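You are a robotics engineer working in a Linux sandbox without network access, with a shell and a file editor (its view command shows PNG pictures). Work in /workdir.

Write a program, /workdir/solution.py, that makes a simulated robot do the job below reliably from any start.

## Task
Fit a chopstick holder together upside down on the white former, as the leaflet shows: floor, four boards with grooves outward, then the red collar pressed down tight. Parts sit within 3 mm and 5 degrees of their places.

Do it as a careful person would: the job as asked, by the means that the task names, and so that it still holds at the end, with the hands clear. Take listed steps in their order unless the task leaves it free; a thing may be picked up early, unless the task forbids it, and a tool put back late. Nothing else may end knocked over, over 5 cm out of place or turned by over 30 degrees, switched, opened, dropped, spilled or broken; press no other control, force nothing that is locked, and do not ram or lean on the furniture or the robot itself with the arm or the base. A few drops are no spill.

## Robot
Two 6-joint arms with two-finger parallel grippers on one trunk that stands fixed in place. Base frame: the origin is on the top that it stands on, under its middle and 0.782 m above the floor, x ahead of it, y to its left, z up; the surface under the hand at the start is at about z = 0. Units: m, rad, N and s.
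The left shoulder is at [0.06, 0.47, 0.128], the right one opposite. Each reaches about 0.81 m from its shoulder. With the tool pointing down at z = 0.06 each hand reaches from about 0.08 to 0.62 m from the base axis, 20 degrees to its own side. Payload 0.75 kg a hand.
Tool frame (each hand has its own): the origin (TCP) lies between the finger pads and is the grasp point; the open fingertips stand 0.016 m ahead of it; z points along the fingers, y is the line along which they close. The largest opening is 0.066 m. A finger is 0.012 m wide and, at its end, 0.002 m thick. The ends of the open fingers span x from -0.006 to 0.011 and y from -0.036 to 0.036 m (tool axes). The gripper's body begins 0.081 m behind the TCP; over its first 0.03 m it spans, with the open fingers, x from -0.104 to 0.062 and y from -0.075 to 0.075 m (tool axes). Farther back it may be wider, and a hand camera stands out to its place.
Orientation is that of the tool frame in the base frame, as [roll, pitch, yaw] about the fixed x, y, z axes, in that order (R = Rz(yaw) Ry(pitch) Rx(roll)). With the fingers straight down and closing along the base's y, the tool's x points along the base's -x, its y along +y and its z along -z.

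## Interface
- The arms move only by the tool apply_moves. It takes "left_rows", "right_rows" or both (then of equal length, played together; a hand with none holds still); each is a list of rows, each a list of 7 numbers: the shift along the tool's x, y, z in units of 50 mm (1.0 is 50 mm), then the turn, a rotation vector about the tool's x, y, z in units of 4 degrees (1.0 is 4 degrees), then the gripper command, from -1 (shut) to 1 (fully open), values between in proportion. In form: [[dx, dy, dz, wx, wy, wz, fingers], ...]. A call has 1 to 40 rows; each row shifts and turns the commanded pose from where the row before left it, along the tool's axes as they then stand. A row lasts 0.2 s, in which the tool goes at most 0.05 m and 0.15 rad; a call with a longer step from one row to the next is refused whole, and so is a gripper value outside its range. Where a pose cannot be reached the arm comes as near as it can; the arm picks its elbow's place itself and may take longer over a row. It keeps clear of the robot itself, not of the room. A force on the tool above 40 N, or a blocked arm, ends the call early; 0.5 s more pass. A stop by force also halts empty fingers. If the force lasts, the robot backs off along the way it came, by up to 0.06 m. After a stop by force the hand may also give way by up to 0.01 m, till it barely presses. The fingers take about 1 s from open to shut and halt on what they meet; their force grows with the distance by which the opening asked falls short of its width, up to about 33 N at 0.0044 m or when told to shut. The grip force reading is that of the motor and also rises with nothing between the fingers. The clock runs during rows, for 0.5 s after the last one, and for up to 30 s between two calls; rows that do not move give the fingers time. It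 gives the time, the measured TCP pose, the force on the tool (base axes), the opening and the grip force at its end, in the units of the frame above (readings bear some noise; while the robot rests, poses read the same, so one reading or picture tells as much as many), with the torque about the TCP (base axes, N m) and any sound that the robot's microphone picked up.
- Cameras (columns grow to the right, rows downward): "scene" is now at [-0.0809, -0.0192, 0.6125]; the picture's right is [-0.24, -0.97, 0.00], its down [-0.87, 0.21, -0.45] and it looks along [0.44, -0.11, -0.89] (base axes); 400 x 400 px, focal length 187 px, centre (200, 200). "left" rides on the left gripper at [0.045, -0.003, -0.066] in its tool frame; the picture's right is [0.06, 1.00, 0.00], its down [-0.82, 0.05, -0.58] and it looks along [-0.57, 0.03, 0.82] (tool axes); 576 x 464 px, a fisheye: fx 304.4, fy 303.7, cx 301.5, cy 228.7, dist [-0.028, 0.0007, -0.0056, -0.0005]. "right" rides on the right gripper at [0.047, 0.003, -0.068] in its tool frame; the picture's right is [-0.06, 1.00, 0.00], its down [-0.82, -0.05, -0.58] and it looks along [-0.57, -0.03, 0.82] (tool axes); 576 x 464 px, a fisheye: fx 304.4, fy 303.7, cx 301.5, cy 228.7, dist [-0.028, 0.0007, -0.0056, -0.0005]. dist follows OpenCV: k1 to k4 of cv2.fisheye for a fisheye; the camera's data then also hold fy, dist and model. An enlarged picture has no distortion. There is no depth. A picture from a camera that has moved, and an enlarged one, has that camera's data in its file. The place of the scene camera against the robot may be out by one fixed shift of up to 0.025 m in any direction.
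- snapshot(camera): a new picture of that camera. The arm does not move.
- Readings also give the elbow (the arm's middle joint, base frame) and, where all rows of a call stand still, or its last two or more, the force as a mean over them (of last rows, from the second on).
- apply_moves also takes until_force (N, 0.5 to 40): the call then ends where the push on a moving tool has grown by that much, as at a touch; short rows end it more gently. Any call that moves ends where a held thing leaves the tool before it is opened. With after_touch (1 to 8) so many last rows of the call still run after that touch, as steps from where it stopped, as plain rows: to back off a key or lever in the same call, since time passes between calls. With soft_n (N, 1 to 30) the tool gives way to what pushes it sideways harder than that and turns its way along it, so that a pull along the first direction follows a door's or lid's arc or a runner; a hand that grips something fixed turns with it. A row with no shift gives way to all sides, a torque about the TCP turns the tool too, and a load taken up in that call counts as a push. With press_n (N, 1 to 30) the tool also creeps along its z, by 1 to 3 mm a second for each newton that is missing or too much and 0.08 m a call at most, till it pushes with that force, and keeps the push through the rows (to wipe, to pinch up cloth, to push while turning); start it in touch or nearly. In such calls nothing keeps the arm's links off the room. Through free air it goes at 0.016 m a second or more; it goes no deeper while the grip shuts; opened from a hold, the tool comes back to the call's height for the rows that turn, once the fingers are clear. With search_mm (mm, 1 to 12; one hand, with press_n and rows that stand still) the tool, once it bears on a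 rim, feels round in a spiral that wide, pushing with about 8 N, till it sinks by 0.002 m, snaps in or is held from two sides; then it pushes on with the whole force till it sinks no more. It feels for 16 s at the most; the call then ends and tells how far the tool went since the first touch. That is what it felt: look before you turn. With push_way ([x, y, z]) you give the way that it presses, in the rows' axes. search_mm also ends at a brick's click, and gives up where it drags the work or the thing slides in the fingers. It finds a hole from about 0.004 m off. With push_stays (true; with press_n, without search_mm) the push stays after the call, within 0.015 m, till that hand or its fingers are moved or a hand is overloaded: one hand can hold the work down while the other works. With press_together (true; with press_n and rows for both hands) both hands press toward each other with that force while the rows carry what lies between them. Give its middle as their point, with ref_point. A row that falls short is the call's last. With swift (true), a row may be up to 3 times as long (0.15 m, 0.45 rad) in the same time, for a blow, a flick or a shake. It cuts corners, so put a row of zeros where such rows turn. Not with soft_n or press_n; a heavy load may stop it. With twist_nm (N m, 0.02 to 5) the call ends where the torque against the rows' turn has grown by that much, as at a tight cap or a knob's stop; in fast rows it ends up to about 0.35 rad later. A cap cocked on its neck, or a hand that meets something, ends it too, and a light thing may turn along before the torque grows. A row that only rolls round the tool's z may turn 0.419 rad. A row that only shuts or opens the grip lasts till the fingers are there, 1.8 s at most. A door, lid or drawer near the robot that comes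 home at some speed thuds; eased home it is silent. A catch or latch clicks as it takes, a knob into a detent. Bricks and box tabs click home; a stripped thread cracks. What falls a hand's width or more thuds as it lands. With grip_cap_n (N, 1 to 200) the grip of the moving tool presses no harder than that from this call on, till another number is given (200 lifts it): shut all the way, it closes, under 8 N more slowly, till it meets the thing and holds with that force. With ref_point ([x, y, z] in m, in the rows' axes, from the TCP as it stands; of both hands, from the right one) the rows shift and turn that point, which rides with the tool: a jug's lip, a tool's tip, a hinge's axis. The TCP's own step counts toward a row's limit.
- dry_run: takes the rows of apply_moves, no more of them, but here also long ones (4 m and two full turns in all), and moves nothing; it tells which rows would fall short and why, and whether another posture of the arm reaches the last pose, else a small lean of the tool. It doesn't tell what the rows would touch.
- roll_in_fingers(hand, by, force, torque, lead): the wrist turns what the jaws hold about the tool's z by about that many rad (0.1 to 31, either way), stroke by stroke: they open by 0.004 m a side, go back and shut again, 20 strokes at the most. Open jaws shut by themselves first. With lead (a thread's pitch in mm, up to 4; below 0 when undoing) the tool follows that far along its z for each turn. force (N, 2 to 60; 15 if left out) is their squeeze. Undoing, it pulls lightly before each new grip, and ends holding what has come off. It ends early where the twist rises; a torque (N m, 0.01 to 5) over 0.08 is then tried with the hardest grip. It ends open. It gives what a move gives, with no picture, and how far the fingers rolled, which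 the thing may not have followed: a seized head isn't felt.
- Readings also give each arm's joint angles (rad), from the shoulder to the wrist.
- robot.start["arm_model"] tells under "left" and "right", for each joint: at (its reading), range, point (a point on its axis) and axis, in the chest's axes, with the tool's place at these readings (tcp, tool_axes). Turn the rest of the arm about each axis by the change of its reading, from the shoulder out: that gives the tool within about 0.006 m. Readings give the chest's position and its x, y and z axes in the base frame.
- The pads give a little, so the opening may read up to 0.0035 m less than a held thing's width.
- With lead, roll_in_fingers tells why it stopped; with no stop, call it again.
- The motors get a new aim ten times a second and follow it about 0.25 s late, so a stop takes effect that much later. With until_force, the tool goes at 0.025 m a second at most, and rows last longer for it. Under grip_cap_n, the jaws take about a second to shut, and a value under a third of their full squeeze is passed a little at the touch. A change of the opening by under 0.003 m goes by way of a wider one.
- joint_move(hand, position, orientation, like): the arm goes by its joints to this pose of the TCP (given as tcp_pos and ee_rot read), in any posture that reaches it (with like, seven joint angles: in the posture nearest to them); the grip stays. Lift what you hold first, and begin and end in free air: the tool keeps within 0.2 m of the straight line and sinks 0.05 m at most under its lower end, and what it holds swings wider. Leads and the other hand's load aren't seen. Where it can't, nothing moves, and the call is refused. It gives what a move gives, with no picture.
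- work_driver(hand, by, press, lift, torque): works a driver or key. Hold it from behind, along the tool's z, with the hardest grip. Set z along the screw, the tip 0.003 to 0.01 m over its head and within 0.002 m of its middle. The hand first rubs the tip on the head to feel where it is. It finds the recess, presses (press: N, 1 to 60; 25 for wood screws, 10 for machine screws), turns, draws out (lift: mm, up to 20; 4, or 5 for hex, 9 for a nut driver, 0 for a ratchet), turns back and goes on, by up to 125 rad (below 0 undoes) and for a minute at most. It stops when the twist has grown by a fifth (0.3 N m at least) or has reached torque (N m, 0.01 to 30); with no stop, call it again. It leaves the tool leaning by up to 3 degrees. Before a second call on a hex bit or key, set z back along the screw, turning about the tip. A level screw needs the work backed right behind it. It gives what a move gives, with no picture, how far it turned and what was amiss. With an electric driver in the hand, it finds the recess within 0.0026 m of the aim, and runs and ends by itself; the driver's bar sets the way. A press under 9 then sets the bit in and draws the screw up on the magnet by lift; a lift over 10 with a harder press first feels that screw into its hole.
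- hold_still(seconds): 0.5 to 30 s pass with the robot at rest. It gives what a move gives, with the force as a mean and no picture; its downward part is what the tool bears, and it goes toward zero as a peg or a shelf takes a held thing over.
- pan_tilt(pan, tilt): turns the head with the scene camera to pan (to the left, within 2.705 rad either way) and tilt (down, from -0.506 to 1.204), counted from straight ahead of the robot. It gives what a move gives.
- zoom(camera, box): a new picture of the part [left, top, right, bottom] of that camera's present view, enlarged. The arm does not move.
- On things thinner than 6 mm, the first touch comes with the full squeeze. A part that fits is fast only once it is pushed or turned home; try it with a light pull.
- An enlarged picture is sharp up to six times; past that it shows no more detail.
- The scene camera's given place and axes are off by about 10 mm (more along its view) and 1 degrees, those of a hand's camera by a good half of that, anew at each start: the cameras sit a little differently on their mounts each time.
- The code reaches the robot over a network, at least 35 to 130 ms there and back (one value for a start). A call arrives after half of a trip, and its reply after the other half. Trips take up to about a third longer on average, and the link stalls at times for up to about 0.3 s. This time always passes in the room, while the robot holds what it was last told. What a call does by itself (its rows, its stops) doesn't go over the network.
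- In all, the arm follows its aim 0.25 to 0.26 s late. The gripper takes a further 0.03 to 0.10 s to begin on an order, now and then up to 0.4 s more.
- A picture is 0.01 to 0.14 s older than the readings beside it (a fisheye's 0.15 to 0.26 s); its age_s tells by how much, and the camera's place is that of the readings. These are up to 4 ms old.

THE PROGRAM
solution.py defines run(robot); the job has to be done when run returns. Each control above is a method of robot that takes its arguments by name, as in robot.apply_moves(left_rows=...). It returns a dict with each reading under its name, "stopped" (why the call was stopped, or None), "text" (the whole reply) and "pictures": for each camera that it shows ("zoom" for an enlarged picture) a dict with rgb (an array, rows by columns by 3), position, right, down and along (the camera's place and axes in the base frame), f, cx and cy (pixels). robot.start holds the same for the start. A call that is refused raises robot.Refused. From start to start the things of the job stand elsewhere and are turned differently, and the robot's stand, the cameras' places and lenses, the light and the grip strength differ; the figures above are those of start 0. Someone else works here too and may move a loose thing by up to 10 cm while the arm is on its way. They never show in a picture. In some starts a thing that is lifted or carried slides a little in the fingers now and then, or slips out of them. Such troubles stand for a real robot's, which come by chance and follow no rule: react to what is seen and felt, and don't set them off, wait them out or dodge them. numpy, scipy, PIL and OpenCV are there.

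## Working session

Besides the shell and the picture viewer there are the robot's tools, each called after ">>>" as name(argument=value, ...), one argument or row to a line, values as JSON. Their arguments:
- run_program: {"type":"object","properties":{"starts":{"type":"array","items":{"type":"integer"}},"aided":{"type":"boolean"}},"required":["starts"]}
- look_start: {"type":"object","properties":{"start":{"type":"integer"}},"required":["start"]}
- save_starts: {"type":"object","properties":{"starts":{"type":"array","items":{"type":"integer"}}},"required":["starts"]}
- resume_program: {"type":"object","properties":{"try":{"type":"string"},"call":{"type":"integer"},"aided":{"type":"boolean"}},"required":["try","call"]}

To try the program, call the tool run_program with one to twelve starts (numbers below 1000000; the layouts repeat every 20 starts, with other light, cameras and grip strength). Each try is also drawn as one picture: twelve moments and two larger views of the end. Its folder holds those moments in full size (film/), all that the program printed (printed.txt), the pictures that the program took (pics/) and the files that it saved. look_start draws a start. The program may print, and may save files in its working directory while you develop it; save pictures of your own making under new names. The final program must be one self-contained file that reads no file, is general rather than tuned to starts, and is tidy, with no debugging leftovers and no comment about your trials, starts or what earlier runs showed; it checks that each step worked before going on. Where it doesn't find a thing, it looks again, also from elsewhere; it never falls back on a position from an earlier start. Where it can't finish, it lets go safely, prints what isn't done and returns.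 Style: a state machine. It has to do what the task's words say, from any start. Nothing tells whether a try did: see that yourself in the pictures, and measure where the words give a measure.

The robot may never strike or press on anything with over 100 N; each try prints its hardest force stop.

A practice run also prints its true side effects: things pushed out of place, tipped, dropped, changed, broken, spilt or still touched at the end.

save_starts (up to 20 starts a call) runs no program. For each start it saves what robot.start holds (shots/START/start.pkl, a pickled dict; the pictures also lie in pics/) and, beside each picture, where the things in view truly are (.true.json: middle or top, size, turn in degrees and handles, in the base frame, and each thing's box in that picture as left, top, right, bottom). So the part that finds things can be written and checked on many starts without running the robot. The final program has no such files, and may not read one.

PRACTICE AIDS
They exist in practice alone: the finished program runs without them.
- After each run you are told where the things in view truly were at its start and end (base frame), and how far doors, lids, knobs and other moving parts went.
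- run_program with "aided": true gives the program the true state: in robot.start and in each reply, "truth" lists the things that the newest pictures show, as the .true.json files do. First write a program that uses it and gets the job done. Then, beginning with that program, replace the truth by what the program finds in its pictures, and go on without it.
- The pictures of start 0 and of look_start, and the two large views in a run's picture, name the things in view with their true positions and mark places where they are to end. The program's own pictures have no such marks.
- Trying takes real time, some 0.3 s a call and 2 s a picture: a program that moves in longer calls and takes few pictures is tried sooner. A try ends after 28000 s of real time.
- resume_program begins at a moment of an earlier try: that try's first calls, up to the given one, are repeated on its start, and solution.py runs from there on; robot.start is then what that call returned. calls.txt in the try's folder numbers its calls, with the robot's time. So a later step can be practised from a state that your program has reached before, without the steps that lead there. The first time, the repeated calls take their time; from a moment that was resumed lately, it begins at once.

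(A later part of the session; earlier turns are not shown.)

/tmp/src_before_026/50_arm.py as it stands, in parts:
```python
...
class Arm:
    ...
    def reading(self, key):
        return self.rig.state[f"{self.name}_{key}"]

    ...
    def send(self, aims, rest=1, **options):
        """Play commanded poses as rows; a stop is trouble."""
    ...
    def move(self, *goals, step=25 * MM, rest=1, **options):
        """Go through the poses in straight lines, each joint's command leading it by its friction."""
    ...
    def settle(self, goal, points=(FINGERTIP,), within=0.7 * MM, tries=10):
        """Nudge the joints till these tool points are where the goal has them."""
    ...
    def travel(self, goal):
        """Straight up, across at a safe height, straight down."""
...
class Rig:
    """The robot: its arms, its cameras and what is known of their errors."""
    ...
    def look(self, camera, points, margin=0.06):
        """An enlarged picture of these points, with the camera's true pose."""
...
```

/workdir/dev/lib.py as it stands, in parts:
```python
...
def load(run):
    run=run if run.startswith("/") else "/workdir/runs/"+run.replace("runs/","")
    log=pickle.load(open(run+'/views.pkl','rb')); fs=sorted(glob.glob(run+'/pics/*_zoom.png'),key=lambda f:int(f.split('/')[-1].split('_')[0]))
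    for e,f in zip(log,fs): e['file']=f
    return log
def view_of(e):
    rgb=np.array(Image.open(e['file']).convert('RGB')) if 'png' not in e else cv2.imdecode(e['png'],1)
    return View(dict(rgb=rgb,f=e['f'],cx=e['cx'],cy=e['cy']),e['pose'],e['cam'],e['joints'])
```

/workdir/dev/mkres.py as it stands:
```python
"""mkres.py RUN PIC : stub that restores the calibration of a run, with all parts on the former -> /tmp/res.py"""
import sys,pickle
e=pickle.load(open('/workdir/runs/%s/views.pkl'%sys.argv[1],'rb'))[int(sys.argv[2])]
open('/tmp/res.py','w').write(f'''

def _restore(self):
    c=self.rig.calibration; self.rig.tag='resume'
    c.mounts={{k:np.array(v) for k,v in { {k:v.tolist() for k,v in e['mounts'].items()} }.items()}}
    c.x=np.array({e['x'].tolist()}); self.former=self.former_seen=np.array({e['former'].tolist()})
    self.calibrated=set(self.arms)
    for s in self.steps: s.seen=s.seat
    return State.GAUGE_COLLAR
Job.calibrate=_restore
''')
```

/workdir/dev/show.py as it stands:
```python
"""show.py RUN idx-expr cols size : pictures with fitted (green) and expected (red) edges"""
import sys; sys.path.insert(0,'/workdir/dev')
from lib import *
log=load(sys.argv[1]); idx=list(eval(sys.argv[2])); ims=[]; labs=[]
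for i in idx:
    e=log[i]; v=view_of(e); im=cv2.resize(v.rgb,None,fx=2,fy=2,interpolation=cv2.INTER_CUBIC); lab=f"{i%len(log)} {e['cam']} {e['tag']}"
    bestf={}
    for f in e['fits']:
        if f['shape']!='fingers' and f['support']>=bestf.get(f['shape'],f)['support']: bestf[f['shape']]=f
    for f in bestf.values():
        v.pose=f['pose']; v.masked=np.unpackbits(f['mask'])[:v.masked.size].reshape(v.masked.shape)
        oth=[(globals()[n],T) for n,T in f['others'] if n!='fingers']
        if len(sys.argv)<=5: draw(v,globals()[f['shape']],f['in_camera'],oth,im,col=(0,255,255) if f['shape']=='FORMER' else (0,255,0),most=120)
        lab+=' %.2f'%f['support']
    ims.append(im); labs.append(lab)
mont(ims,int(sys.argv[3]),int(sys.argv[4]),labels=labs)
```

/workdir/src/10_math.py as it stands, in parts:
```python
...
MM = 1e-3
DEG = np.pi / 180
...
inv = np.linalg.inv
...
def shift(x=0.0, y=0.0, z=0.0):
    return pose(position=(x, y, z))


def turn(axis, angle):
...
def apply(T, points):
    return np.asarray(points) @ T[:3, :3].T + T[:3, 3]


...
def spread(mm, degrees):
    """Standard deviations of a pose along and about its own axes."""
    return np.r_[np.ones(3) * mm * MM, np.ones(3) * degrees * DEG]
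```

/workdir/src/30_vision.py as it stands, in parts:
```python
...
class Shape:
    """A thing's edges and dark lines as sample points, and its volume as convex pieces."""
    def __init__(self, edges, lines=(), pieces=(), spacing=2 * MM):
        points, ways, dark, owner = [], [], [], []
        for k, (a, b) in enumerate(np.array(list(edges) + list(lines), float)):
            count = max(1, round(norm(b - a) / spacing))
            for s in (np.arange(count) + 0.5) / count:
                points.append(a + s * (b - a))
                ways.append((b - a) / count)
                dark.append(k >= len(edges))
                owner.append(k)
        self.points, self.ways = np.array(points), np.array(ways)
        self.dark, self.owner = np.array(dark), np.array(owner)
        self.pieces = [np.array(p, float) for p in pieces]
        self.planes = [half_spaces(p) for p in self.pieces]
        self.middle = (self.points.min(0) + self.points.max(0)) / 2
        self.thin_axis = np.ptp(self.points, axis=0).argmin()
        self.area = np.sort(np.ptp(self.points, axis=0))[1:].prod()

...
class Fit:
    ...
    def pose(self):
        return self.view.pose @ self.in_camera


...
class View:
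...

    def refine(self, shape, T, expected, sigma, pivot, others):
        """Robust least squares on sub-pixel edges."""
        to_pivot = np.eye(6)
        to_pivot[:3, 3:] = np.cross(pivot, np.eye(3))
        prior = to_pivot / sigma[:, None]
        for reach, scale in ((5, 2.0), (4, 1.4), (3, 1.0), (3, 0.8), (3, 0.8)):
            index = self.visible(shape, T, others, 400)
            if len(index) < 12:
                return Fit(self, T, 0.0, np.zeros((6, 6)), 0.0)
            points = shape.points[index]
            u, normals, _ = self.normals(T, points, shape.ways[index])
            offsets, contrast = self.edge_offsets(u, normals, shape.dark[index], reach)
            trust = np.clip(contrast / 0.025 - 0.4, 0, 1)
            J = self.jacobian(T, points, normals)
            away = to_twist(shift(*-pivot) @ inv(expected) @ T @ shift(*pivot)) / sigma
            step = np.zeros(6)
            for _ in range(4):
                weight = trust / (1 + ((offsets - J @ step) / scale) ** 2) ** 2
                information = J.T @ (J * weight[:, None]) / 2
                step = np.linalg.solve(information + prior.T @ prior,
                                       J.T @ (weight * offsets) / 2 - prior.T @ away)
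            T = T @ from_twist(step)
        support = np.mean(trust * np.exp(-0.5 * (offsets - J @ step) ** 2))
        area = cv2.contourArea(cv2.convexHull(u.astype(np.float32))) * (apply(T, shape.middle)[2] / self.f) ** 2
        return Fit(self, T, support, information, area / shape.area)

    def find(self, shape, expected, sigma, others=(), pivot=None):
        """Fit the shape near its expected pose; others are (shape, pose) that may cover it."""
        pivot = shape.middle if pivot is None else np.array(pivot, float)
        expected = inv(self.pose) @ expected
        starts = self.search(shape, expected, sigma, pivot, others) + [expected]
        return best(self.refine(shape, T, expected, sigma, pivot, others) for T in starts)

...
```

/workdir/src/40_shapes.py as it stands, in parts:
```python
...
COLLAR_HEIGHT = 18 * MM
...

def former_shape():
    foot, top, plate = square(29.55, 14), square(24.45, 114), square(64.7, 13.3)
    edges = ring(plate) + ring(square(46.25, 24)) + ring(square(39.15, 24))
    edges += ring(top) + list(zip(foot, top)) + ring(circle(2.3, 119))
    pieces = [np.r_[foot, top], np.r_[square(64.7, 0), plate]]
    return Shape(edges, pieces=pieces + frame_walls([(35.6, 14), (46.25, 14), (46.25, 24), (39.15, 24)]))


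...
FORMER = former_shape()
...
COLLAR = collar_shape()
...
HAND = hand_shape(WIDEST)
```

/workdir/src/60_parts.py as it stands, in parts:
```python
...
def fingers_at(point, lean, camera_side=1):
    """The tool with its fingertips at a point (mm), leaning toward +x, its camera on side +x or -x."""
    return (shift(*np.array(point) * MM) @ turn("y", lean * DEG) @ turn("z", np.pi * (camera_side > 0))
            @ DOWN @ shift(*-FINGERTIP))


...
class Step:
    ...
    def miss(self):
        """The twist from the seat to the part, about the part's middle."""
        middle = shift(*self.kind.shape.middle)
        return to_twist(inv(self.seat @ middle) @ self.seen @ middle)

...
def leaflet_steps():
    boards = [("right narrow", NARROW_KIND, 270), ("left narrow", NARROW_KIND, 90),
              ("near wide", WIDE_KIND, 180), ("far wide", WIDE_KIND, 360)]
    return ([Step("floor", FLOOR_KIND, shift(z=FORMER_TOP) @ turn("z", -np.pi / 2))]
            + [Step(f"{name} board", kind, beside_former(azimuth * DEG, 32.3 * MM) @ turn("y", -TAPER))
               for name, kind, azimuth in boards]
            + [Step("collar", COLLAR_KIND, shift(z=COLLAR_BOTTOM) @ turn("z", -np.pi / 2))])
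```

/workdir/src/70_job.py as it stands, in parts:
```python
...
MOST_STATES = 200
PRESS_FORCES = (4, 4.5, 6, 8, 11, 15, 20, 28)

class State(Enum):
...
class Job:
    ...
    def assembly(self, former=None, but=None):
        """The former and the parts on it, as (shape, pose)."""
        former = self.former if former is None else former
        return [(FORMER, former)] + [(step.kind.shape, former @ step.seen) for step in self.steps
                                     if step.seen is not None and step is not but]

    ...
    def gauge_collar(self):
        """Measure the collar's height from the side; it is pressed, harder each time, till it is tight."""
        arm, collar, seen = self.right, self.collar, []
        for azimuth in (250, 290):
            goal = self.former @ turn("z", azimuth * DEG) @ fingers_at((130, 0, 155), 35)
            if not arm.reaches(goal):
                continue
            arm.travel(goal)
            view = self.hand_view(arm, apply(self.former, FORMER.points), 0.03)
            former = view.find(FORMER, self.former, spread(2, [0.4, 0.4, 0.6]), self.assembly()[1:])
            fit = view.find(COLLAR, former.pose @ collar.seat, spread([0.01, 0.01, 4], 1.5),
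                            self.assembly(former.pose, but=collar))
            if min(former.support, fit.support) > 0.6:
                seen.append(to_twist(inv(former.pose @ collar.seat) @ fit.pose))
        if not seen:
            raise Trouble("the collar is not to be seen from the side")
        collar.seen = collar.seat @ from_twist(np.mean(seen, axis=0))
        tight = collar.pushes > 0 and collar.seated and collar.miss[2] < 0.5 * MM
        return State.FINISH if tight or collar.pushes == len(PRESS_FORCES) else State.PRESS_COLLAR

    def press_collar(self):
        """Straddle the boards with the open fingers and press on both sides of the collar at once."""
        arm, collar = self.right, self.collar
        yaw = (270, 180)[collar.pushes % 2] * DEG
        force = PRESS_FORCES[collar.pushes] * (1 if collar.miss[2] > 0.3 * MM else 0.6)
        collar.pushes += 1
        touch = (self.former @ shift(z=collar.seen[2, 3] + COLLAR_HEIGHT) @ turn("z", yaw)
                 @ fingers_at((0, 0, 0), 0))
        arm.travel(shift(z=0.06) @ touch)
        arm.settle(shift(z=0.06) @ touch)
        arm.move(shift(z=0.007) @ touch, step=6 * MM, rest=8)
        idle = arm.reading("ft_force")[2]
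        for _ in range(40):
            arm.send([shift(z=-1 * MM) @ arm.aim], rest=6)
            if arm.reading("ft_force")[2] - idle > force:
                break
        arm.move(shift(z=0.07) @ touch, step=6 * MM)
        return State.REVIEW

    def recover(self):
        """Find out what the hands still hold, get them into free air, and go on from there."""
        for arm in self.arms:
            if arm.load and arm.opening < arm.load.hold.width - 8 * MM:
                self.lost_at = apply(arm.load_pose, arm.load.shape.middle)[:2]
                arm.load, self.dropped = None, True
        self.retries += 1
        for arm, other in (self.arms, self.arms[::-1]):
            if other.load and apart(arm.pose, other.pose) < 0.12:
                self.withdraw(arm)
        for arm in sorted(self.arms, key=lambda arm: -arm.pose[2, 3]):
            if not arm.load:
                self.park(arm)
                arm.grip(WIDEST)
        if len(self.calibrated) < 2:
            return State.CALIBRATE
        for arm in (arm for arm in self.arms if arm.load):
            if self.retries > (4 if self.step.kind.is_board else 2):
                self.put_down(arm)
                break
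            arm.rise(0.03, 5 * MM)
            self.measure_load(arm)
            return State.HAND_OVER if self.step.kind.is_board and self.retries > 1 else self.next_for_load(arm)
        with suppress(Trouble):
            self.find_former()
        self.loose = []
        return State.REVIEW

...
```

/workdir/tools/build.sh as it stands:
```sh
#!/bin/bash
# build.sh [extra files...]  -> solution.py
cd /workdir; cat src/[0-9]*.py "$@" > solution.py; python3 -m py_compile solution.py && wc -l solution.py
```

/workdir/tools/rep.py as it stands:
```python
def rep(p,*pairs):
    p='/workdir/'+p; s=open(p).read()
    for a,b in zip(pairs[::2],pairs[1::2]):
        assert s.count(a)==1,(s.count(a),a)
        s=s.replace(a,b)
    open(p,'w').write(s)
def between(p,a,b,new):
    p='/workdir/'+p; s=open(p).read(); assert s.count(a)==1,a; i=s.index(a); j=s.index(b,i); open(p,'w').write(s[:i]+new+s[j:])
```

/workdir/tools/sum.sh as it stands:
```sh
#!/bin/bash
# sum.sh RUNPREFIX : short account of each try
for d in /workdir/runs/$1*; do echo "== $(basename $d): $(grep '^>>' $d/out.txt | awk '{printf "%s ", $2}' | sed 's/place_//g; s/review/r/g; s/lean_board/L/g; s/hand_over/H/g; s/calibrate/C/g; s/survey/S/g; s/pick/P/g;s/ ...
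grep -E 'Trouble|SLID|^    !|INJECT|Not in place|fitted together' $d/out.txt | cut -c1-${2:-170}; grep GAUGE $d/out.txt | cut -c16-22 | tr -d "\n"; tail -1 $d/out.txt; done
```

```bash
cd /workdir; python3 - <<'E'
import sys; sys.path.insert(0,'tools')
from rep import *
rep('dev/mkres.py','Job.calibrate=_restore\n','''Job.calibrate=_restore
_ri=Rig.__init__
def _ri2(self,robot):
    for c in ('left','right','scene'): robot.start['pictures'].update(robot.snapshot(camera=c)['pictures'])
    _ri(self,robot)
Rig.__init__=_ri2
''')
E
python3 dev/mkres.py 026_start309 105; bash tools/build.sh dev/hooks.py /tmp/res.py dev/exp_press.py
```

```text
1995 solution.py
```

>>> resume_program(
  try="026_start309",
  call=395,
  aided=true,
)

```text
start 309: the program ran to its end; ended at 702 s after 39 calls; force stops 0; side effects: none; picture: runs/028_start309/film.png
truly, at the start (base frame, m): narrow side board middle [0.26, 0.198, 0.068], turned -89.0 degrees; narrow side board middle [0.432, -0.221, 0.068], turned -89.0 degrees; wide side board middle [0.42, 0.199, 0.068], turned -89.0 degrees; wide side board middle [0.34, 0.199, 0.068], turned -89.0 degrees; floor piece middle [0.287, 0.103, 0.028], turned -89.0 degrees; clamping collar middle [0.218, -0.218, 0.017], turned 11.0 degrees; gluing former middle [0.325, -0.05, 0.06], turned -90.0 degrees; rough wooden holder middle [0.285, 0.37, 0.032], turned -160.0 degrees; rough wooden holder middle [0.37, 0.39, 0.032], turned -162.0 degrees; holder leaflet middle [0.617, -0.012, 0.133], turned -89.0 degrees; parts board middle [0.348, -0.257, 0.014], turned -89.0 degrees; parts board middle [0.336, 0.154, 0.014], turned -89.0 degrees; rough wooden holder middle [0.525, -0.281, 0.059], turned -82.0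 degrees; rough wooden holder middle [0.455, 0.415, 0.032], turned -157.0 degrees; rough wooden holder middle [0.58, 0.35, 0.059], turned -62.0 degrees; rough wooden holder middle [0.35, 0.54, 0.032], turned -110.0 degrees
truly, at the end (base frame, m): narrow side board middle [0.325, -0.021, 0.073], turned 180.0 degrees; narrow side board middle [0.325, -0.079, 0.073], turned 0.0 degrees; wide side board middle [0.354, -0.05, 0.073], turned 90.0 degrees; wide side board middle [0.296, -0.05, 0.073], turned -90.0 degrees; floor piece middle [0.325, -0.05, 0.116], turned -90.0 degrees; clamping collar middle [0.325, -0.05, 0.071], turned 90.0 degrees; rough wooden holder middle [0.285, 0.37, 0.032], turned -160.0 degrees; grinder switch middle [0.448, -0.496, 0.068], slid to -0.0 (shut 0.0, open 0.012); speed dial middle [0.339, -0.518, 0.025], turned to 90.0 degrees (shut 0.0, open 180.0); rough wooden holder middle [0.37, 0.39, 0.032], turned -162.0 degrees; angle grinder middle [0.414, -0.487, 0.034], turned -4.0 degrees; rough wooden holder middle [0.35, 0.54, 0.032], turned -110.0 degrees; rough wooden holder middle [0.455, 0.415, 0.032], turned -157.0 degrees; sanding pad middle [0.535, -0.433, 0.049], turned to -0.0 degrees (shut 0.0, open 360.0); mounted sanding disc middle [0.535, -0.422, 0.05], turned -4.0 degrees; parts board middle [0.348, -0.257, 0.014], turned -89.0 degrees
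truly, parts that move: sanding pad turns from 0 (shut) to 360 (open) degrees: -0 at the start, -0 to -0 on the way, -0 at the end; grinder switch slides from 0 (shut) to 12 (open) mm: -0 at the start, -0 to -0 on the way, -0 at the end; speed dial turns from 0 (shut) to 180 (open) degrees: 90 at the start, 90 to 90 on the way, 90 at the end
```

```bash
cd /workdir; grep -E 'EXP|GAUGE|Trouble' runs/028_start309/out.txt | tr -s ' ' | cut -c1-170; python3 dev/show.py 028_start309 "[2,4]" 2 480
```

```text
 GAUGE centre 71.52 [-0.96 0.21 0.28] [[0.325, -0.05, 0.072]]
EXP 79.9 5.3 left 0.80 [ 0. 0. 70.86 -0.07 0.82 0.1 ] scene 0.86 [-0. 0. 71.76 0.2 0.15 -0.26]
EXP 79.8 4.7 left 0.77 [ 0. 0. 70.52 -0.06 0.7 0.15] scene 0.85 [-0. 0. 71.51 0.24 0.01 -0.25]
EXP 79.5 7.2 left 0.76 [ 0. 0. 70.29 -0.09 0.42 0.11] scene 0.84 [-0. 0. 71.21 0.3 -0.15 -0.22]
EXP up left 0.79 [-0. 0. 70.2 -0. 0.5 0.1] scene 0.85 [-0. 0. 71.22 0.31 -0.06 -0.15]
 GAUGE centre 70.68 [-0.62 -0.47 0.31] [[0.325, -0.05, 0.071]]Traceback (most recent call last):
  File "/workdir/dev/show.py", line 11, in <module>
    v.pose=f['pose']; v.masked=np.unpackbits(f['mask'])[:v.masked.size].reshape(v.masked.shape)
                               ~~~~~~~~~~~~~~~~~~~~~~~~~~~~~~~~~~~~~~~~~~~~~~~~^^^^^^^^^^^^^^^^
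ValueError: cannot reshape array of size 160000 into shape (576,576)
```

View /tmp/m.png

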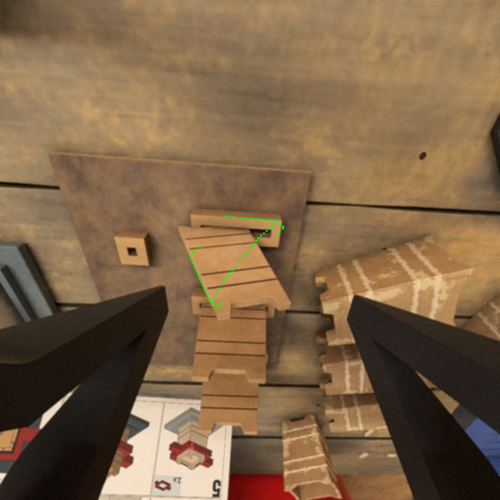

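```bash
cd /workdir; python3 - <<'E'
import sys; sys.path.insert(0,'tools')
from rep import *
between('src/70_job.py','    def press_collar(self):','    def recover(self):','''    def press_collar(self):
        """Straddle the boards and press on both sides of the collar, while the head watches it sink."""
        arm, collar = self.right, self.collar
        seat, most_force = self.former @ collar.seat, PRESS_FORCES[collar.pushes]
        touch = (self.former @ shift(z=collar.seen[2, 3] + COLLAR_HEIGHT)
                 @ turn("z", (270, 180)[collar.pushes % 2] * DEG) @ fingers_at((0, 0, 0), 0))
        others = self.assembly(but=collar) + [(HAND, shift(z=z) @ touch) for z in (0, 0.02)]
        collar.pushes += 1

        def height():
            view = self.rig.look("scene", apply(seat, COLLAR.points), 0.02)
            return apply(view.find(COLLAR, seat, spread([0.01, 0.01, 4], 1.5), others).pose, COLLAR.middle)[2]

        arm.travel(shift(z=0.06) @ touch)
        arm.settle(shift(z=0.06) @ touch)
        arm.move(shift(z=0.016) @ touch, step=6 * MM, rest=8)
        idle, tight = arm.reading("ft_force")[2], height() - collar.miss[2] + 0.15 * MM
        arm.move(shift(z=0.006) @ touch, step=3 * MM)
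        for _ in range(50):
            arm.send([shift(z=-0.8 * MM) @ arm.aim], rest=4)
            if height() < tight or arm.reading("ft_force")[2] - idle > most_force:
                break
        arm.move(shift(z=0.07) @ touch, step=6 * MM)
        return State.REVIEW

''')
rep('src/70_job.py','PRESS_FORCES = (4, 4.5, 6, 8, 11, 15, 20, 28)','PRESS_FORCES = (9, 12, 16, 22, 28)  # the most, in N, for each press on the collar',
'''        tight = collar.pushes > 0 and collar.seated and collar.miss[2] < 0.5 * MM
''','''        tight = collar.seated and collar.miss[2] < (0.5 if collar.pushes else 0.1) * MM
''','it is pressed, harder each time, till it is tight','it is pressed till it is tight')
E
bash tools/build.sh dev/hooks.py dev/inject.py; python3 -c "import solution"
```

```text
1999 solution.py
```

>>> run_program(
  starts=[201,208,209,219],
  aided=true,
)

```text
start 201: the program ran to its end; ended at 1499 s after 823 calls; force stops 0; side effects: none; picture: runs/029_start201/film.png
truly, at the start (base frame, m): narrow side board middle [0.257, 0.096, 0.068], turned -89.0 degrees; narrow side board middle [0.357, -0.314, 0.068], turned -86.0 degrees; wide side board middle [0.417, 0.098, 0.068], turned -89.0 degrees; wide side board middle [0.337, 0.097, 0.068], turned -89.0 degrees; floor piece middle [0.284, 0.001, 0.028], turned -89.0 degrees; clamping collar middle [0.26, -0.42, 0.018], turned -93.0 degrees; gluing former middle [0.325, -0.15, 0.06], turned -90.0 degrees; parts board middle [0.333, 0.052, 0.014], turned -89.0 degrees; rough wooden holder middle [0.285, 0.27, 0.032], turned -160.0 degrees; rough wooden holder middle [0.37, 0.29, 0.032], turned -162.0 degrees; holder leaflet middle [0.594, -0.076, 0.133], turned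 -86.0 degrees; rough wooden holder middle [0.455, 0.315, 0.032], turned -157.0 degrees; rough wooden holder middle [0.58, 0.25, 0.059], turned -62.0 degrees; parts board middle [0.276, -0.355, 0.014], turned -86.0 degrees; rough wooden holder middle [0.35, 0.44, 0.032], turned -110.0 degrees; rough wooden holder middle [0.525, -0.381, 0.059], turned -82.0 degrees
truly, at the end (base frame, m): narrow side board middle [0.324, -0.121, 0.073], turned -180.0 degrees; narrow side board middle [0.325, -0.18, 0.073], turned 0.0 degrees; wide side board middle [0.149, -0.115, 0.032], turned -129.0 degrees; wide side board middle [0.295, -0.149, 0.073], turned -90.0 degrees; floor piece middle [0.325, -0.15, 0.116], turned -90.0 degrees; clamping collar middle [0.26, -0.42, 0.018], turned -93.0 degrees; rough wooden holder middle [0.35, 0.44, 0.032], turned -110.0 degrees; rough wooden holder middle [0.285, 0.27, 0.032], turned -160.0 degrees; grinder switch middle [0.448, -0.596, 0.068], slid to -0.0 (shut 0.0, open 0.012); speed dial middle [0.339, -0.618, 0.025], turned to 90.0 degrees (shut 0.0, open 180.0); rough wooden holder middle [0.37, 0.29, 0.032], turned -162.0 degrees; angle grinder middle [0.414, -0.587, 0.034], turned -4.0 degrees; hand brush middle [0.32, 0.63, 0.039], turned -82.0 degrees; parts board middle [0.276, -0.355, 0.014], turned -86.0 degrees; rough wooden holder middle [0.455, 0.315, 0.032], turned -157.0 degrees; mounted sanding disc middle [0.535, -0.522, 0.05], turned -4.0 degrees
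truly, parts that move: grinder switch slides from 0 (shut) to 12 (open) mm: -0 at the start, -0 to -0 on the way, -0 at the end; sanding pad turns from 0 (shut) to 360 (open) degrees: -0 at the start, -0 to -0 on the way, -0 at the end; speed dial turns from 0 (shut) to 180 (open) degrees: 90 at the start, 90 to 90 on the way, 90 at the end

start 208: the program ran to its end; ended at 768 s after 391 calls; force stops 0; side effects: none; picture: runs/029_start208/film.png
truly, at the start (base frame, m): narrow side board middle [0.18, 0.173, 0.068], turned -91.0 degrees; narrow side board middle [0.38, -0.293, 0.068], turned -93.0 degrees; wide side board middle [0.34, 0.171, 0.068], turned -91.0 degrees; wide side board middle [0.26, 0.172, 0.068], turned -91.0 degrees; floor piece middle [0.204, 0.078, 0.028], turned -91.0 degrees; clamping collar middle [0.172, -0.305, 0.018], turned 143.0 degrees; rough wooden holder middle [0.405, 0.365, 0.032], turned -157.0 degrees; rough wooden holder middle [0.53, 0.3, 0.059], turned -62.0 degrees; rough wooden holder middle [0.32, 0.34, 0.032], turned -162.0 degrees; gluing former middle [0.275, -0.1, 0.06], turned -90.0 degrees; wood chip middle [0.49, 0.444, 0.004], turned 108.0 degrees; rough wooden holder middle [0.3, 0.49, 0.032], turned -110.0 degrees; rough wooden holder middle [0.235, 0.32, 0.032], turned -160.0 degrees; wood chip middle [0.546, 0.429, 0.003], turned -12.0 degrees; wood chip middle [0.475, 0.5, 0.003], turned 134.0 degrees; wood chip middle [0.526, 0.489, 0.003], turned -44.0 degrees
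truly, at the end (base frame, m): narrow side board middle [0.181, 0.065, 0.035], turned 86.0 degrees; narrow side board middle [0.38, -0.293, 0.068], turned -93.0 degrees; wide side board middle [0.34, 0.171, 0.068], turned -91.0 degrees; wide side board middle [0.26, 0.172, 0.068], turned -91.0 degrees; floor piece middle [0.275, -0.1, 0.116], turned -90.0 degrees; clamping collar middle [0.172, -0.305, 0.018], turned 143.0 degrees; grinder switch middle [0.398, -0.546, 0.068], slid to -0.0 (shut 0.0, open 0.012); rough wooden holder middle [0.32, 0.34, 0.032], turned -162.0 degrees; angle grinder middle [0.364, -0.537, 0.034], turned -4.0 degrees; speed dial middle [0.289, -0.568, 0.025], turned to 90.0 degrees (shut 0.0, open 180.0); rough wooden holder middle [0.235, 0.32, 0.032], turned -160.0 degrees; rough wooden holder middle [0.3, 0.49, 0.032], turned -110.0 degrees; rough wooden holder middle [0.405, 0.365, 0.032], turned -157.0 degrees; sanding pad middle [0.485, -0.483, 0.049], turned to -0.0 degrees (shut 0.0, open 360.0); mounted sanding disc middle [0.485, -0.472, 0.05], turned -4.0 degrees; parts board middle [0.294, -0.324, 0.014], turned -93.0 degrees
truly, parts that move: grinder switch slides from 0 (shut) to 12 (open) mm: -0 at the start, -0 to -0 on the way, -0 at the end; sanding pad turns from 0 (shut) to 360 (open) degrees: -0 at the start, -0 to -0 on the way, -0 at the end; speed dial turns from 0 (shut) to 180 (open) degrees: 90 at the start, 90 to 90 on the way, 90 at the end

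start 209: the program ran to its end; ended at 1177 s after 805 calls; force stops 0; side effects: none; picture: runs/029_start209/film.png
truly, at the start (base frame, m): narrow side board middle [0.26, 0.198, 0.068], turned -89.0 degrees; narrow side board middle [0.432, -0.221, 0.068], turned -89.0 degrees; wide side board middle [0.42, 0.199, 0.068], turned -89.0 degrees; wide side board middle [0.34, 0.199, 0.068], turned -89.0 degrees; floor piece middle [0.287, 0.103, 0.028], turned -89.0 degrees; clamping collar middle [0.218, -0.218, 0.017], turned 11.0 degrees; gluing former middle [0.325, -0.05, 0.06], turned -90.0 degrees; rough wooden holder middle [0.285, 0.37, 0.032], turned -160.0 degrees; parts board middle [0.336, 0.154, 0.014], turned -89.0 degrees; rough wooden holder middle [0.37, 0.39, 0.032], turned -162.0 degrees; parts board middle [0.348, -0.257, 0.014], turned -89.0 degrees; holder leaflet middle [0.617, -0.012, 0.133], turned -89.0 degrees; rough wooden holder middle [0.455, 0.415, 0.032], turned -157.0 degrees; rough wooden holder middle [0.525, -0.281, 0.059], turned -82.0 degrees; rough wooden holder middle [0.58, 0.35, 0.059], turned -62.0 degrees; rough wooden holder middle [0.35, 0.54, 0.032], turned -110.0 degrees
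truly, at the end (base frame, m): narrow side board middle [0.325, -0.021, 0.073], turned 180.0 degrees; narrow side board middle [0.325, -0.079, 0.073], turned 0.0 degrees; wide side board middle [0.354, -0.05, 0.073], turned 90.0 degrees; wide side board middle [0.296, -0.05, 0.073], turned -90.0 degrees; floor piece middle [0.325, -0.05, 0.116], turned -90.0 degrees; clamping collar middle [0.325, -0.05, 0.07], turned 90.0 degrees; rough wooden holder middle [0.285, 0.37, 0.032], turned -160.0 degrees; grinder switch middle [0.448, -0.496, 0.068], slid to -0.0 (shut 0.0, open 0.012); speed dial middle [0.339, -0.518, 0.025], turned to 90.0 degrees (shut 0.0, open 180.0); rough wooden holder middle [0.37, 0.39, 0.032], turned -162.0 degrees; angle grinder middle [0.414, -0.487, 0.034], turned -4.0 degrees; rough wooden holder middle [0.35, 0.54, 0.032], turned -110.0 degrees; rough wooden holder middle [0.455, 0.415, 0.032], turned -157.0 degrees; sanding pad middle [0.535, -0.433, 0.049], turned to -0.0 degrees (shut 0.0, open 360.0); mounted sanding disc middle [0.535, -0.422, 0.05], turned -4.0 degrees; parts board middle [0.348, -0.257, 0.014], turned -89.0 degrees
truly, parts that move: grinder switch slides from 0 (shut) to 12 (open) mm: -0 at the start, -0 to -0 on the way, -0 at the end; sanding pad turns from 0 (shut) to 360 (open) degrees: -0 at the start, -0 to -0 on the way, -0 at the end; speed dial turns from 0 (shut) to 180 (open) degrees: 90 at the start, 90 to 90 on the way, 90 at the end

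start 219: the program ran to its end; ended at 933 s after 614 calls; force stops 0; side effects: none; picture: runs/029_start219/film.png
truly, at the start (base frame, m): narrow side board middle [0.304, 0.053, 0.068], turned -93.0 degrees; narrow side board middle [0.426, -0.359, 0.068], turned -87.0 degrees; wide side board middle [0.464, 0.043, 0.068], turned -93.0 degrees; wide side board middle [0.384, 0.048, 0.068], turned -93.0 degrees; floor piece middle [0.324, -0.044, 0.028], turned -93.0 degrees; clamping collar middle [0.264, -0.466, 0.018], turned -124.0 degrees; gluing former middle [0.325, -0.2, 0.06], turned -90.0 degrees; parts board middle [0.377, 0.003, 0.014], turned -93.0 degrees; rough wooden holder middle [0.285, 0.22, 0.032], turned -160.0 degrees; rough wooden holder middle [0.37, 0.24, 0.032], turned -162.0 degrees; rough wooden holder middle [0.455, 0.265, 0.032], turned -157.0 degrees; rough wooden holder middle [0.58, 0.2, 0.059], turned -62.0 degrees; parts board middle [0.343, -0.398, 0.014], turned -87.0 degrees; holder leaflet middle [0.624, -0.148, 0.133], turned -92.0 degrees; rough wooden holder middle [0.35, 0.39, 0.032], turned -110.0 degrees; rough wooden holder middle [0.525, -0.431, 0.059], turned -82.0 degrees
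truly, at the end (base frame, m): narrow side board middle [0.325, -0.171, 0.073], turned 180.0 degrees; narrow side board middle [0.325, -0.229, 0.073], turned 0.0 degrees; wide side board middle [0.354, -0.2, 0.073], turned 90.0 degrees; wide side board middle [0.296, -0.2, 0.073], turned -90.0 degrees; floor piece middle [0.325, -0.2, 0.116], turned 90.0 degrees; clamping collar middle [0.325, -0.2, 0.071], turned 90.0 degrees; rough wooden holder middle [0.35, 0.39, 0.032], turned -110.0 degrees; hand brush middle [0.32, 0.58, 0.039], turned -82.0 degrees; parts board middle [0.343, -0.398, 0.014], turned -87.0 degrees; grinder switch middle [0.448, -0.646, 0.068], slid to -0.0 (shut 0.0, open 0.012); speed dial middle [0.339, -0.668, 0.025], turned to 90.0 degrees (shut 0.0, open 180.0); rough wooden holder middle [0.285, 0.22, 0.032], turned -160.0 degrees; angle grinder middle [0.414, -0.637, 0.034], turned -4.0 degrees; rough wooden holder middle [0.37, 0.24, 0.032], turned -162.0 degrees; rough wooden holder middle [0.525, -0.431, 0.059], turned -82.0 degrees; mounted sanding disc middle [0.535, -0.572, 0.05], turned -4.0 degrees
truly, parts that move: grinder switch slides from 0 (shut) to 12 (open) mm: -0 at the start, -0 to -0 on the way, -0 at the end; sanding pad turns from 0 (shut) to 360 (open) degrees: -0 at the start, -0 to -0 on the way, -0 at the end; speed dial turns from 0 (shut) to 180 (open) degrees: 90 at the start, 90 to 90 on the way, 90 at the end
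```

```bash
cd /workdir; bash tools/sum.sh 029 125 | grep -v -E 'injected drop|SLID' | sed 's/ r L/L/g'
```

```text
== 029_start201: C S P floor REC r S P floor r S P board r S P H REC r S P REC r S P H REC r S P push_free REC r S P H boardL r S P H boardLL r S P H board REC r S P push_free REC r S P H REC r S finish 
INJECT floor place_floor right [316.9 -112.0 153.5 | -0.3 -0.8 -89.3] call 76 pic 30
    ! call 77 right None ['heard: thud']
INJECT left narrow board hand_over left [233.6 54.0 49.7 | 1.8 -0.3 163.6] call 217 pic 96
Trouble in PICK: the fingers did not get round the part
INJECT left narrow board hand_over left [211.0 1.1 53.8 | -0.0 0.4 -39.7] call 321 pic 139
Trouble in PUSH_FREE: the left narrow board could not be gripped and was pushed aside
INJECT far wide board place_board right [246.5 -43.4 49.4 | 0.5 -0.4 139.9] call 608 pic 229
Trouble in PUSH_FREE: the far wide board could not be gripped and was pushed aside
INJECT far wide board hand_over left [209.9 -40.7 153.9 | -0.2 0.1 -39.9] call 681 pic 255
    ! call 682 left None ['heard: thud']
Trouble (dev stop) the far wide board is not to be seen
Not in place: far wide board, collar.
cpu 353 s, 299 pictures
== 029_start208: C S P floor REC r S P floor r S P H REC r S finish 
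INJECT floor place_floor right [202.6 76.8 100.2 | -0.8 -2.0 -91.3] call 72 pic 27
INJECT right narrow board hand_over left [182.1 133.3 53.4 | 1.5 -0.2 171.3] call 258 pic 95
Trouble (dev stop) the right narrow board is not to be seen
Not in place: right narrow board, left narrow board, near wide board, far wide board, collar.
cpu 232 s, 141 pictures
== 029_start209: C S P REC r S P floor r S P board REC r S P H boardL r S P H REC r S P H boardL r S P H boardLL r S P H boardL r S P REC r S P REC r S P REC r S P collar r G press r G finish 
INJECT floor pick right [286.2 96.1 59.5 | -0.2 -0.6 -90.6] call 76 pic 27
INJECT right narrow board place_board right [328.3 -151.4 47.3 | -10.8 -11.3 -84.7] call 173 pic 66
INJECT left narrow board hand_over left [229.1 78.2 56.0 | 1.4 0.1 156.3] call 306 pic 110
INJECT collar pick right [212.8 -219.9 34.8 | 9.7 0.3 -169.3] call 622 pic 196
Trouble in PICK: the part is not where it was
INJECT collar pick right [137.4 -162.3 39.7 | 0.2 0.6 -161.4] call 679 pic 217
The holder is fitted together.
 72.45  69.76 cpu 161 s, 255 pictures
== 029_start219: C S P floor REC r S P floor r S P boardL r S P REC r S P H boardL r S P H boardL r S P H boardLLL r S P REC r S P collar r G press r G finish 
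INJECT floor place_floor right [331.5 -122.9 155.0 | -0.4 -0.9 -92.4] call 72 pic 28
    ! call 73 right None ['heard: thud']
INJECT left narrow board pick left [308.7 55.2 36.8 | 0.6 -1.6 176.4] call 218 pic 89
INJECT collar pick right [268.0 -465.3 56.5 | -0.2 -0.5 55.6] call 518 pic 178
The holder is fitted together.
 71.42  70.69 cpu 101 s, 211 pictures
```

```bash
cd /workdir; grep -E 'LOOSE|^>> survey' runs/029_start208/out.txt | cut -c1-330; echo; awk '/^>> gauge/,0' runs/029_start209/out.txt | grep -v 'REVIEW\|NARROW\|WIDE' | cut -c1-100 | tail -42
```

```text
>> survey floor call 43 pic 12 t 86.8
   LOOSE [('FLOOR', '[201.7 78.9 25.2 | 0.7 -1.3 -0.6]', False), ('NARROW', '[178.5 175.2 8.2 | -0.3 -0.3 179.5]', False), ('NARROW', '[379.0 -294.6 8.7 | -0.8 0.4 177.0]', False), ('WIDE', '[259.1 174.2 8.6 | -0.6 -0.4 179.6]', False), ('WIDE', '[339.7 173.4 8.6 | -0.8 -0.4 179.6]', False), ('COLLAR', '[170.1 -304.5 10.0 | -9.2
>> survey floor call 87 pic 31 t 136.1
   LOOSE [('FLOOR', '[201.4 76.5 25.3 | 0.7 -1.3 -1.1]', False), ('NARROW', '[178.6 175.1 8.2 | -0.4 -0.2 179.5]', False), ('NARROW', '[379.0 -294.6 8.8 | -0.8 0.4 177.0]', False), ('WIDE', '[259.1 174.3 8.5 | -0.6 -0.5 179.6]', False), ('WIDE', '[339.7 173.3 8.5 | -0.8 -0.4 179.6]', False), ('COLLAR', '[170.0 -304.4 10.1 | -9.2
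>> survey right narrow board call 137 pic 52 t 188.0
   LOOSE [('NARROW', '[178.6 175.2 8.2 | -0.3 -0.3 179.5]', False), ('WIDE', '[259.1 174.3 8.5 | -0.6 -0.4 179.6]', False), ('WIDE', '[339.8 173.4 8.4 | -0.8 -0.4 179.6]', False), ('COLLAR', '[170.1 -304.4 10.0 | -9.2 -1.9 143.1]', False)]
>> survey right narrow board call 274 pic 99 t 506.2
   LOOSE [('WIDE', '[259.0 174.2 8.6 | -0.6 -0.4 179.6]', False), ('WIDE', '[339.7 173.4 8.5 | -0.8 -0.4 179.6]', False), ('COLLAR', '[170.0 -304.4 10.1 | -9.2 -1.9 143.1]', False)]

    . pic 238 scene COLLAR sup 0.97 d [0.1 0.0 1.6 | 0.2 -0.6 -0.1]
    press z 85.7 aim 3.5 [0.7, 0.8, 2.4] 0.066
    press z 84.0 aim 4.4 [-0.6, 0.3, 2.0] 0.066
    . pic 239 scene COLLAR sup 0.96 d [0.1 0.0 1.6 | 0.2 -0.6 -0.1]
    press z 83.5 aim 4.1 [0.7, -0.4, 1.0] 0.066
    . pic 240 scene COLLAR sup 0.96 d [0.1 0.0 1.6 | 0.2 -0.6 -0.1]
    press z 81.4 aim 5.4 [-0.3, 0.7, 1.4] 0.066
    . pic 241 scene COLLAR sup 0.96 d [0.1 0.0 1.7 | 0.3 -0.6 -0.1]
    press z 81.1 aim 4.9 [-0.7, -1.0, 2.3] 0.066
    . pic 242 scene COLLAR sup 0.96 d [0.1 0.0 1.6 | 0.1 -0.6 -0.1]
    press z 80.7 aim 4.5 [0.7, 0.0, 2.4] 0.066
    . pic 243 scene COLLAR sup 0.97 d [0.1 -0.0 1.5 | -0.0 -0.6 -0.1]
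    press z 80.4 aim 4.0 [-0.5, -0.2, 4.0] 0.066
    . pic 244 scene COLLAR sup 0.96 d [0.1 -0.0 1.4 | -0.0 -0.7 -0.1]
    press z 80.3 aim 3.3 [-0.8, -0.8, 5.3] 0.066
    . pic 245 scene COLLAR sup 0.96 d [0.1 -0.0 1.2 | -0.0 -0.7 -0.1]
    press z 79.9 aim 2.9 [0.7, 0.8, 7.7] 0.066
    . pic 246 scene COLLAR sup 0.95 d [0.1 -0.0 0.7 | -0.0 -0.8 0.0]
    press z 79.6 aim 2.5 [-1.2, -1.8, 6.2] 0.066
    . pic 247 scene COLLAR sup 0.96 d [0.1 -0.0 0.5 | -0.1 -0.9 -0.1]
    press z 79.3 aim 2.0 [-0.7, -0.9, 7.6] 0.066
    . pic 248 scene COLLAR sup 0.95 d [0.1 -0.0 0.3 | -0.0 -0.9 -0.0]
    press z 79.2 aim 1.3 [-0.8, -0.4, 7.7] 0.066
    . pic 249 scene COLLAR sup 0.96 d [0.1 0.0 0.1 | 0.0 -0.9 -0.0]
    press z 79.0 aim 0.7 [-1.2, -2.2, 9.5] 0.066
    . pic 250 scene COLLAR sup 0.95 d [0.2 0.0 -0.0 | 0.0 -1.0 -0.1]
    press z 78.7 aim 0.2 [-1.8, -2.7, 11.6] 0.066
    . pic 251 scene COLLAR sup 0.95 d [0.2 -0.0 -0.3 | -0.0 -1.0 0.0]
    press z 147.6 aim 21.6 [0.2, 1.2, -2.7] 0.066
>> review  call 795 pic 252 t 1153.7
    . pic 252 right FORMER sup 0.86 d [-0.2 -0.3 -0.1 | 0.1 0.0 -0.0]
    . pic 252 right COLLAR sup 0.95 d [-0.4 -0.1 0.4 | 0.2 -1.2 0.0]
    . pic 252 right COLLAR sup 0.95 d [-0.4 -0.1 -9.6 | 0.1 -1.2 0.0]
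>> gauge_collar  call 798 pic 253 t 1158.8
    . pic 253 right FORMER sup 0.71 d [0.2 -1.3 0.5 | -0.2 0.5 -0.2]
    . pic 253 right COLLAR sup 0.77 d [0.1 0.1 -0.8 | 0.7 -0.9 -0.5]
    . pic 254 right FORMER sup 0.69 d [0.4 -0.9 0.9 | -0.1 0.3 0.0]
    . pic 254 right COLLAR sup 0.68 d [0.1 0.1 -0.9 | 0.6 -0.8 -0.8]
   GAUGE centre 69.76 [ 0.69 -0.84 -0.65] [[0.325, -0.05, 0.07]]
>> finish  call 804 pic 255 t 1170.6
The holder is fitted together.
cpu 161 s, 255 pictures
```

```bash
cd /workdir; awk '/^>> gauge/,0' runs/029_start209/out.txt | head -7 | cut -c1-110; echo; for d in runs/026_* runs/029_start219; do awk '/^>> gauge/{f=1} /^>> (press|finish)/{f=0} f' $d/out.txt | grep -E 'COLLAR' | sed -E 's/.*sup ([0-9.]+) d \[[^ ]+ [^ ]+ ([^ ]+) .*/\2(\1)/' | tr '\n' ' '; echo; done; python3 dev/show.py 029_start209 "[236,237]" 2 520
```

```text
>> gauge_collar  call 751 pic 236 t 1101.3
    . pic 236 right FORMER sup 0.70 d [0.1 -0.4 0.1 | -0.0 0.2 -0.1]
    . pic 236 right COLLAR sup 0.79 d [0.1 0.1 1.3 | 0.3 -0.4 -0.2]
    . pic 237 right FORMER sup 0.70 d [0.3 -1.0 1.4 | -0.1 0.3 0.0]
    . pic 237 right COLLAR sup 0.65 d [-0.2 0.1 2.4 | 0.9 1.4 -1.2]
   GAUGE centre 72.45 [ 0.6   0.52 -0.72] [[0.325, -0.05, 0.072]]
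>> press_collar  call 757 pic 238 t 1113.0

1.1(0.78) 1.0(0.75) 0.4(0.78) 0.2(0.82) 
1.4(0.79) 1.1(0.72) 0.2(0.76) 1.2(0.69) -0.4(0.80) -1.0(0.69) 
1.4(0.76) 0.9(0.82) 0.9(0.74) 0.7(0.77) 0.2(0.75) -0.3(0.79) 
1.4(0.74) 1.2(0.82) 0.0(0.75) -0.2(0.83) 
0.9(0.79) 1.0(0.89) -0.0(0.82) 0.8(0.75) 
0.8(0.80) 0.3(0.78) -0.0(0.79) -0.4(0.74) 
1.4(0.76) 0.3(0.80) 1.1(0.80) -0.5(0.81) 
1.2(0.75) 0.8(0.78) -0.0(0.76) -0.8(0.77) 
0.9(0.78) 0.7(0.82) 0.1(0.76) 0.1(0.81) 
```

View /tmp/m.png

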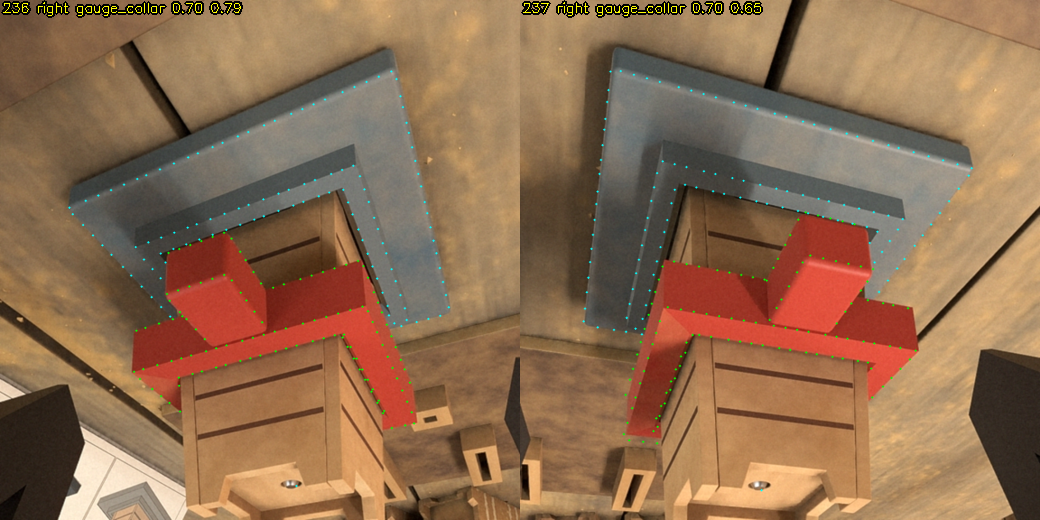

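```bash
cd /workdir; python3 - <<'E'
import sys; sys.path.insert(0,'tools')
from rep import *
rep('src/30_vision.py','''        self.points, self.ways = np.array(points), np.array(ways)
''','''        self.edges, self.lines = edges, lines
        self.points, self.ways = np.array(points), np.array(ways)
''')
rep('src/40_shapes.py','''def former_shape():''','''def joined(parts):
    """One shape out of several (shape, pose)."""
    return Shape(*([apply(T, corners) for shape, T in parts for corners in getattr(shape, group)]
                   for group in ("edges", "lines", "pieces")))


def former_shape():''')
E
cat > dev/gauge.py <<'E'
import sys; sys.path.insert(0,'/workdir/dev')
from lib import *
steps=leaflet_steps(); CORE=joined([(FORMER,np.eye(4))]+[(s.kind.shape,s.seat) for s in steps[:-1]]); seat=steps[-1].seat
rows=[]
for r in sorted(glob.glob('/workdir/runs/0[1-9][0-9]_*')):
    if r[-12:-9] not in sys.argv[1] and r[-11:-8] not in sys.argv[1] and r[-10:-7] not in sys.argv[1] or not glob.glob(r+'/views.pkl'): continue
    out=[]; z=[]
    for e in load(r):
        if e['tag']!='gauge_collar': continue
        v=view_of(e); v.masked=np.unpackbits(e['fits'][0]['mask'])[:v.masked.size].reshape(v.masked.shape)
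        core=v.find(CORE,e['fits'][0]['expected'],spread(2,.6))
        f=v.find(COLLAR,core.pose@seat,eval(sys.argv[2]),[(CORE,core.pose)])
        z.append(apply(inv(core.pose)@f.pose,COLLAR.middle)[2]*1e3)
        out.append('%.2f'%z[-1]); rows.append((core.support,f.support))
        if len(z)%2==0: out.append(''.join('(%d)'%round(t['centre'][2]*1e3) for t in e['truth'] if 'collar' in t['name'])+'|')
    if out: print(r.split('/')[-1].replace('_start',' '),*out,flush=True)
print(np.min(rows,0),np.mean(rows,0))
E
export OMP_NUM_THREADS=1; (python3 dev/gauge.py 018,024,029 "spread([.01,.01,4],1.5)" >/tmp/f1.txt 2>&1 & python3 dev/gauge.py 026 "spread([.01,.01,4],1.5)" > /tmp/f2.txt 2>&1; wait); cat /tmp/f1.txt /tmp/f2.txt
```

```text
018 19 71.23 72.13 (72)| 71.50 70.54 (71)| 71.33 70.76 (71)| 69.94 70.62 (70)| 70.08
018 3 71.37 71.93 (72)| 71.14 70.76 (71)| 71.12 70.46 (71)|
018 5 71.19 72.20 (72)| 71.06 70.30 (71)| 71.20 70.17 (71)|
018 8 71.44 71.84 (72)| 71.32 69.84 (70)| 70.75 70.33 (70)|
024 200 71.05 71.02 (71)| 70.20 70.41 (71)|
024 214 71.14 71.56 (72)| 70.29 70.78 (71)|
024 217 70.61 70.22 (71)| 70.30 70.36 (70)|
029 209 71.87 71.30 (72)| 69.91 69.20 (70)|
029 219 71.15 71.17 (72)| 70.50 70.57 (71)|
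[0.48 0.72] [0.57 0.82]
026 300 71.41 71.80 (72)| 70.72 71.01 (71)|
026 301 71.80 71.40 (72)| 71.12 71.03 (71)| 70.16 70.56 (70)|
026 302 71.38 71.27 (72)| 71.03 70.92 (71)| 70.38 70.11 (70)|
026 303 71.63 71.85 (72)| 70.35 70.51 (70)|
026 305 71.64 71.65 (72)| 70.31 70.60 (71)|
026 307 71.00 70.77 (71)| 70.25 70.07 (70)|
026 308 71.64 71.23 (72)| 70.87 70.72 (71)|
026 309 71.26 71.08 (72)| 70.11 69.93 (70)|
[0.5  0.64] [0.54 0.79]
```

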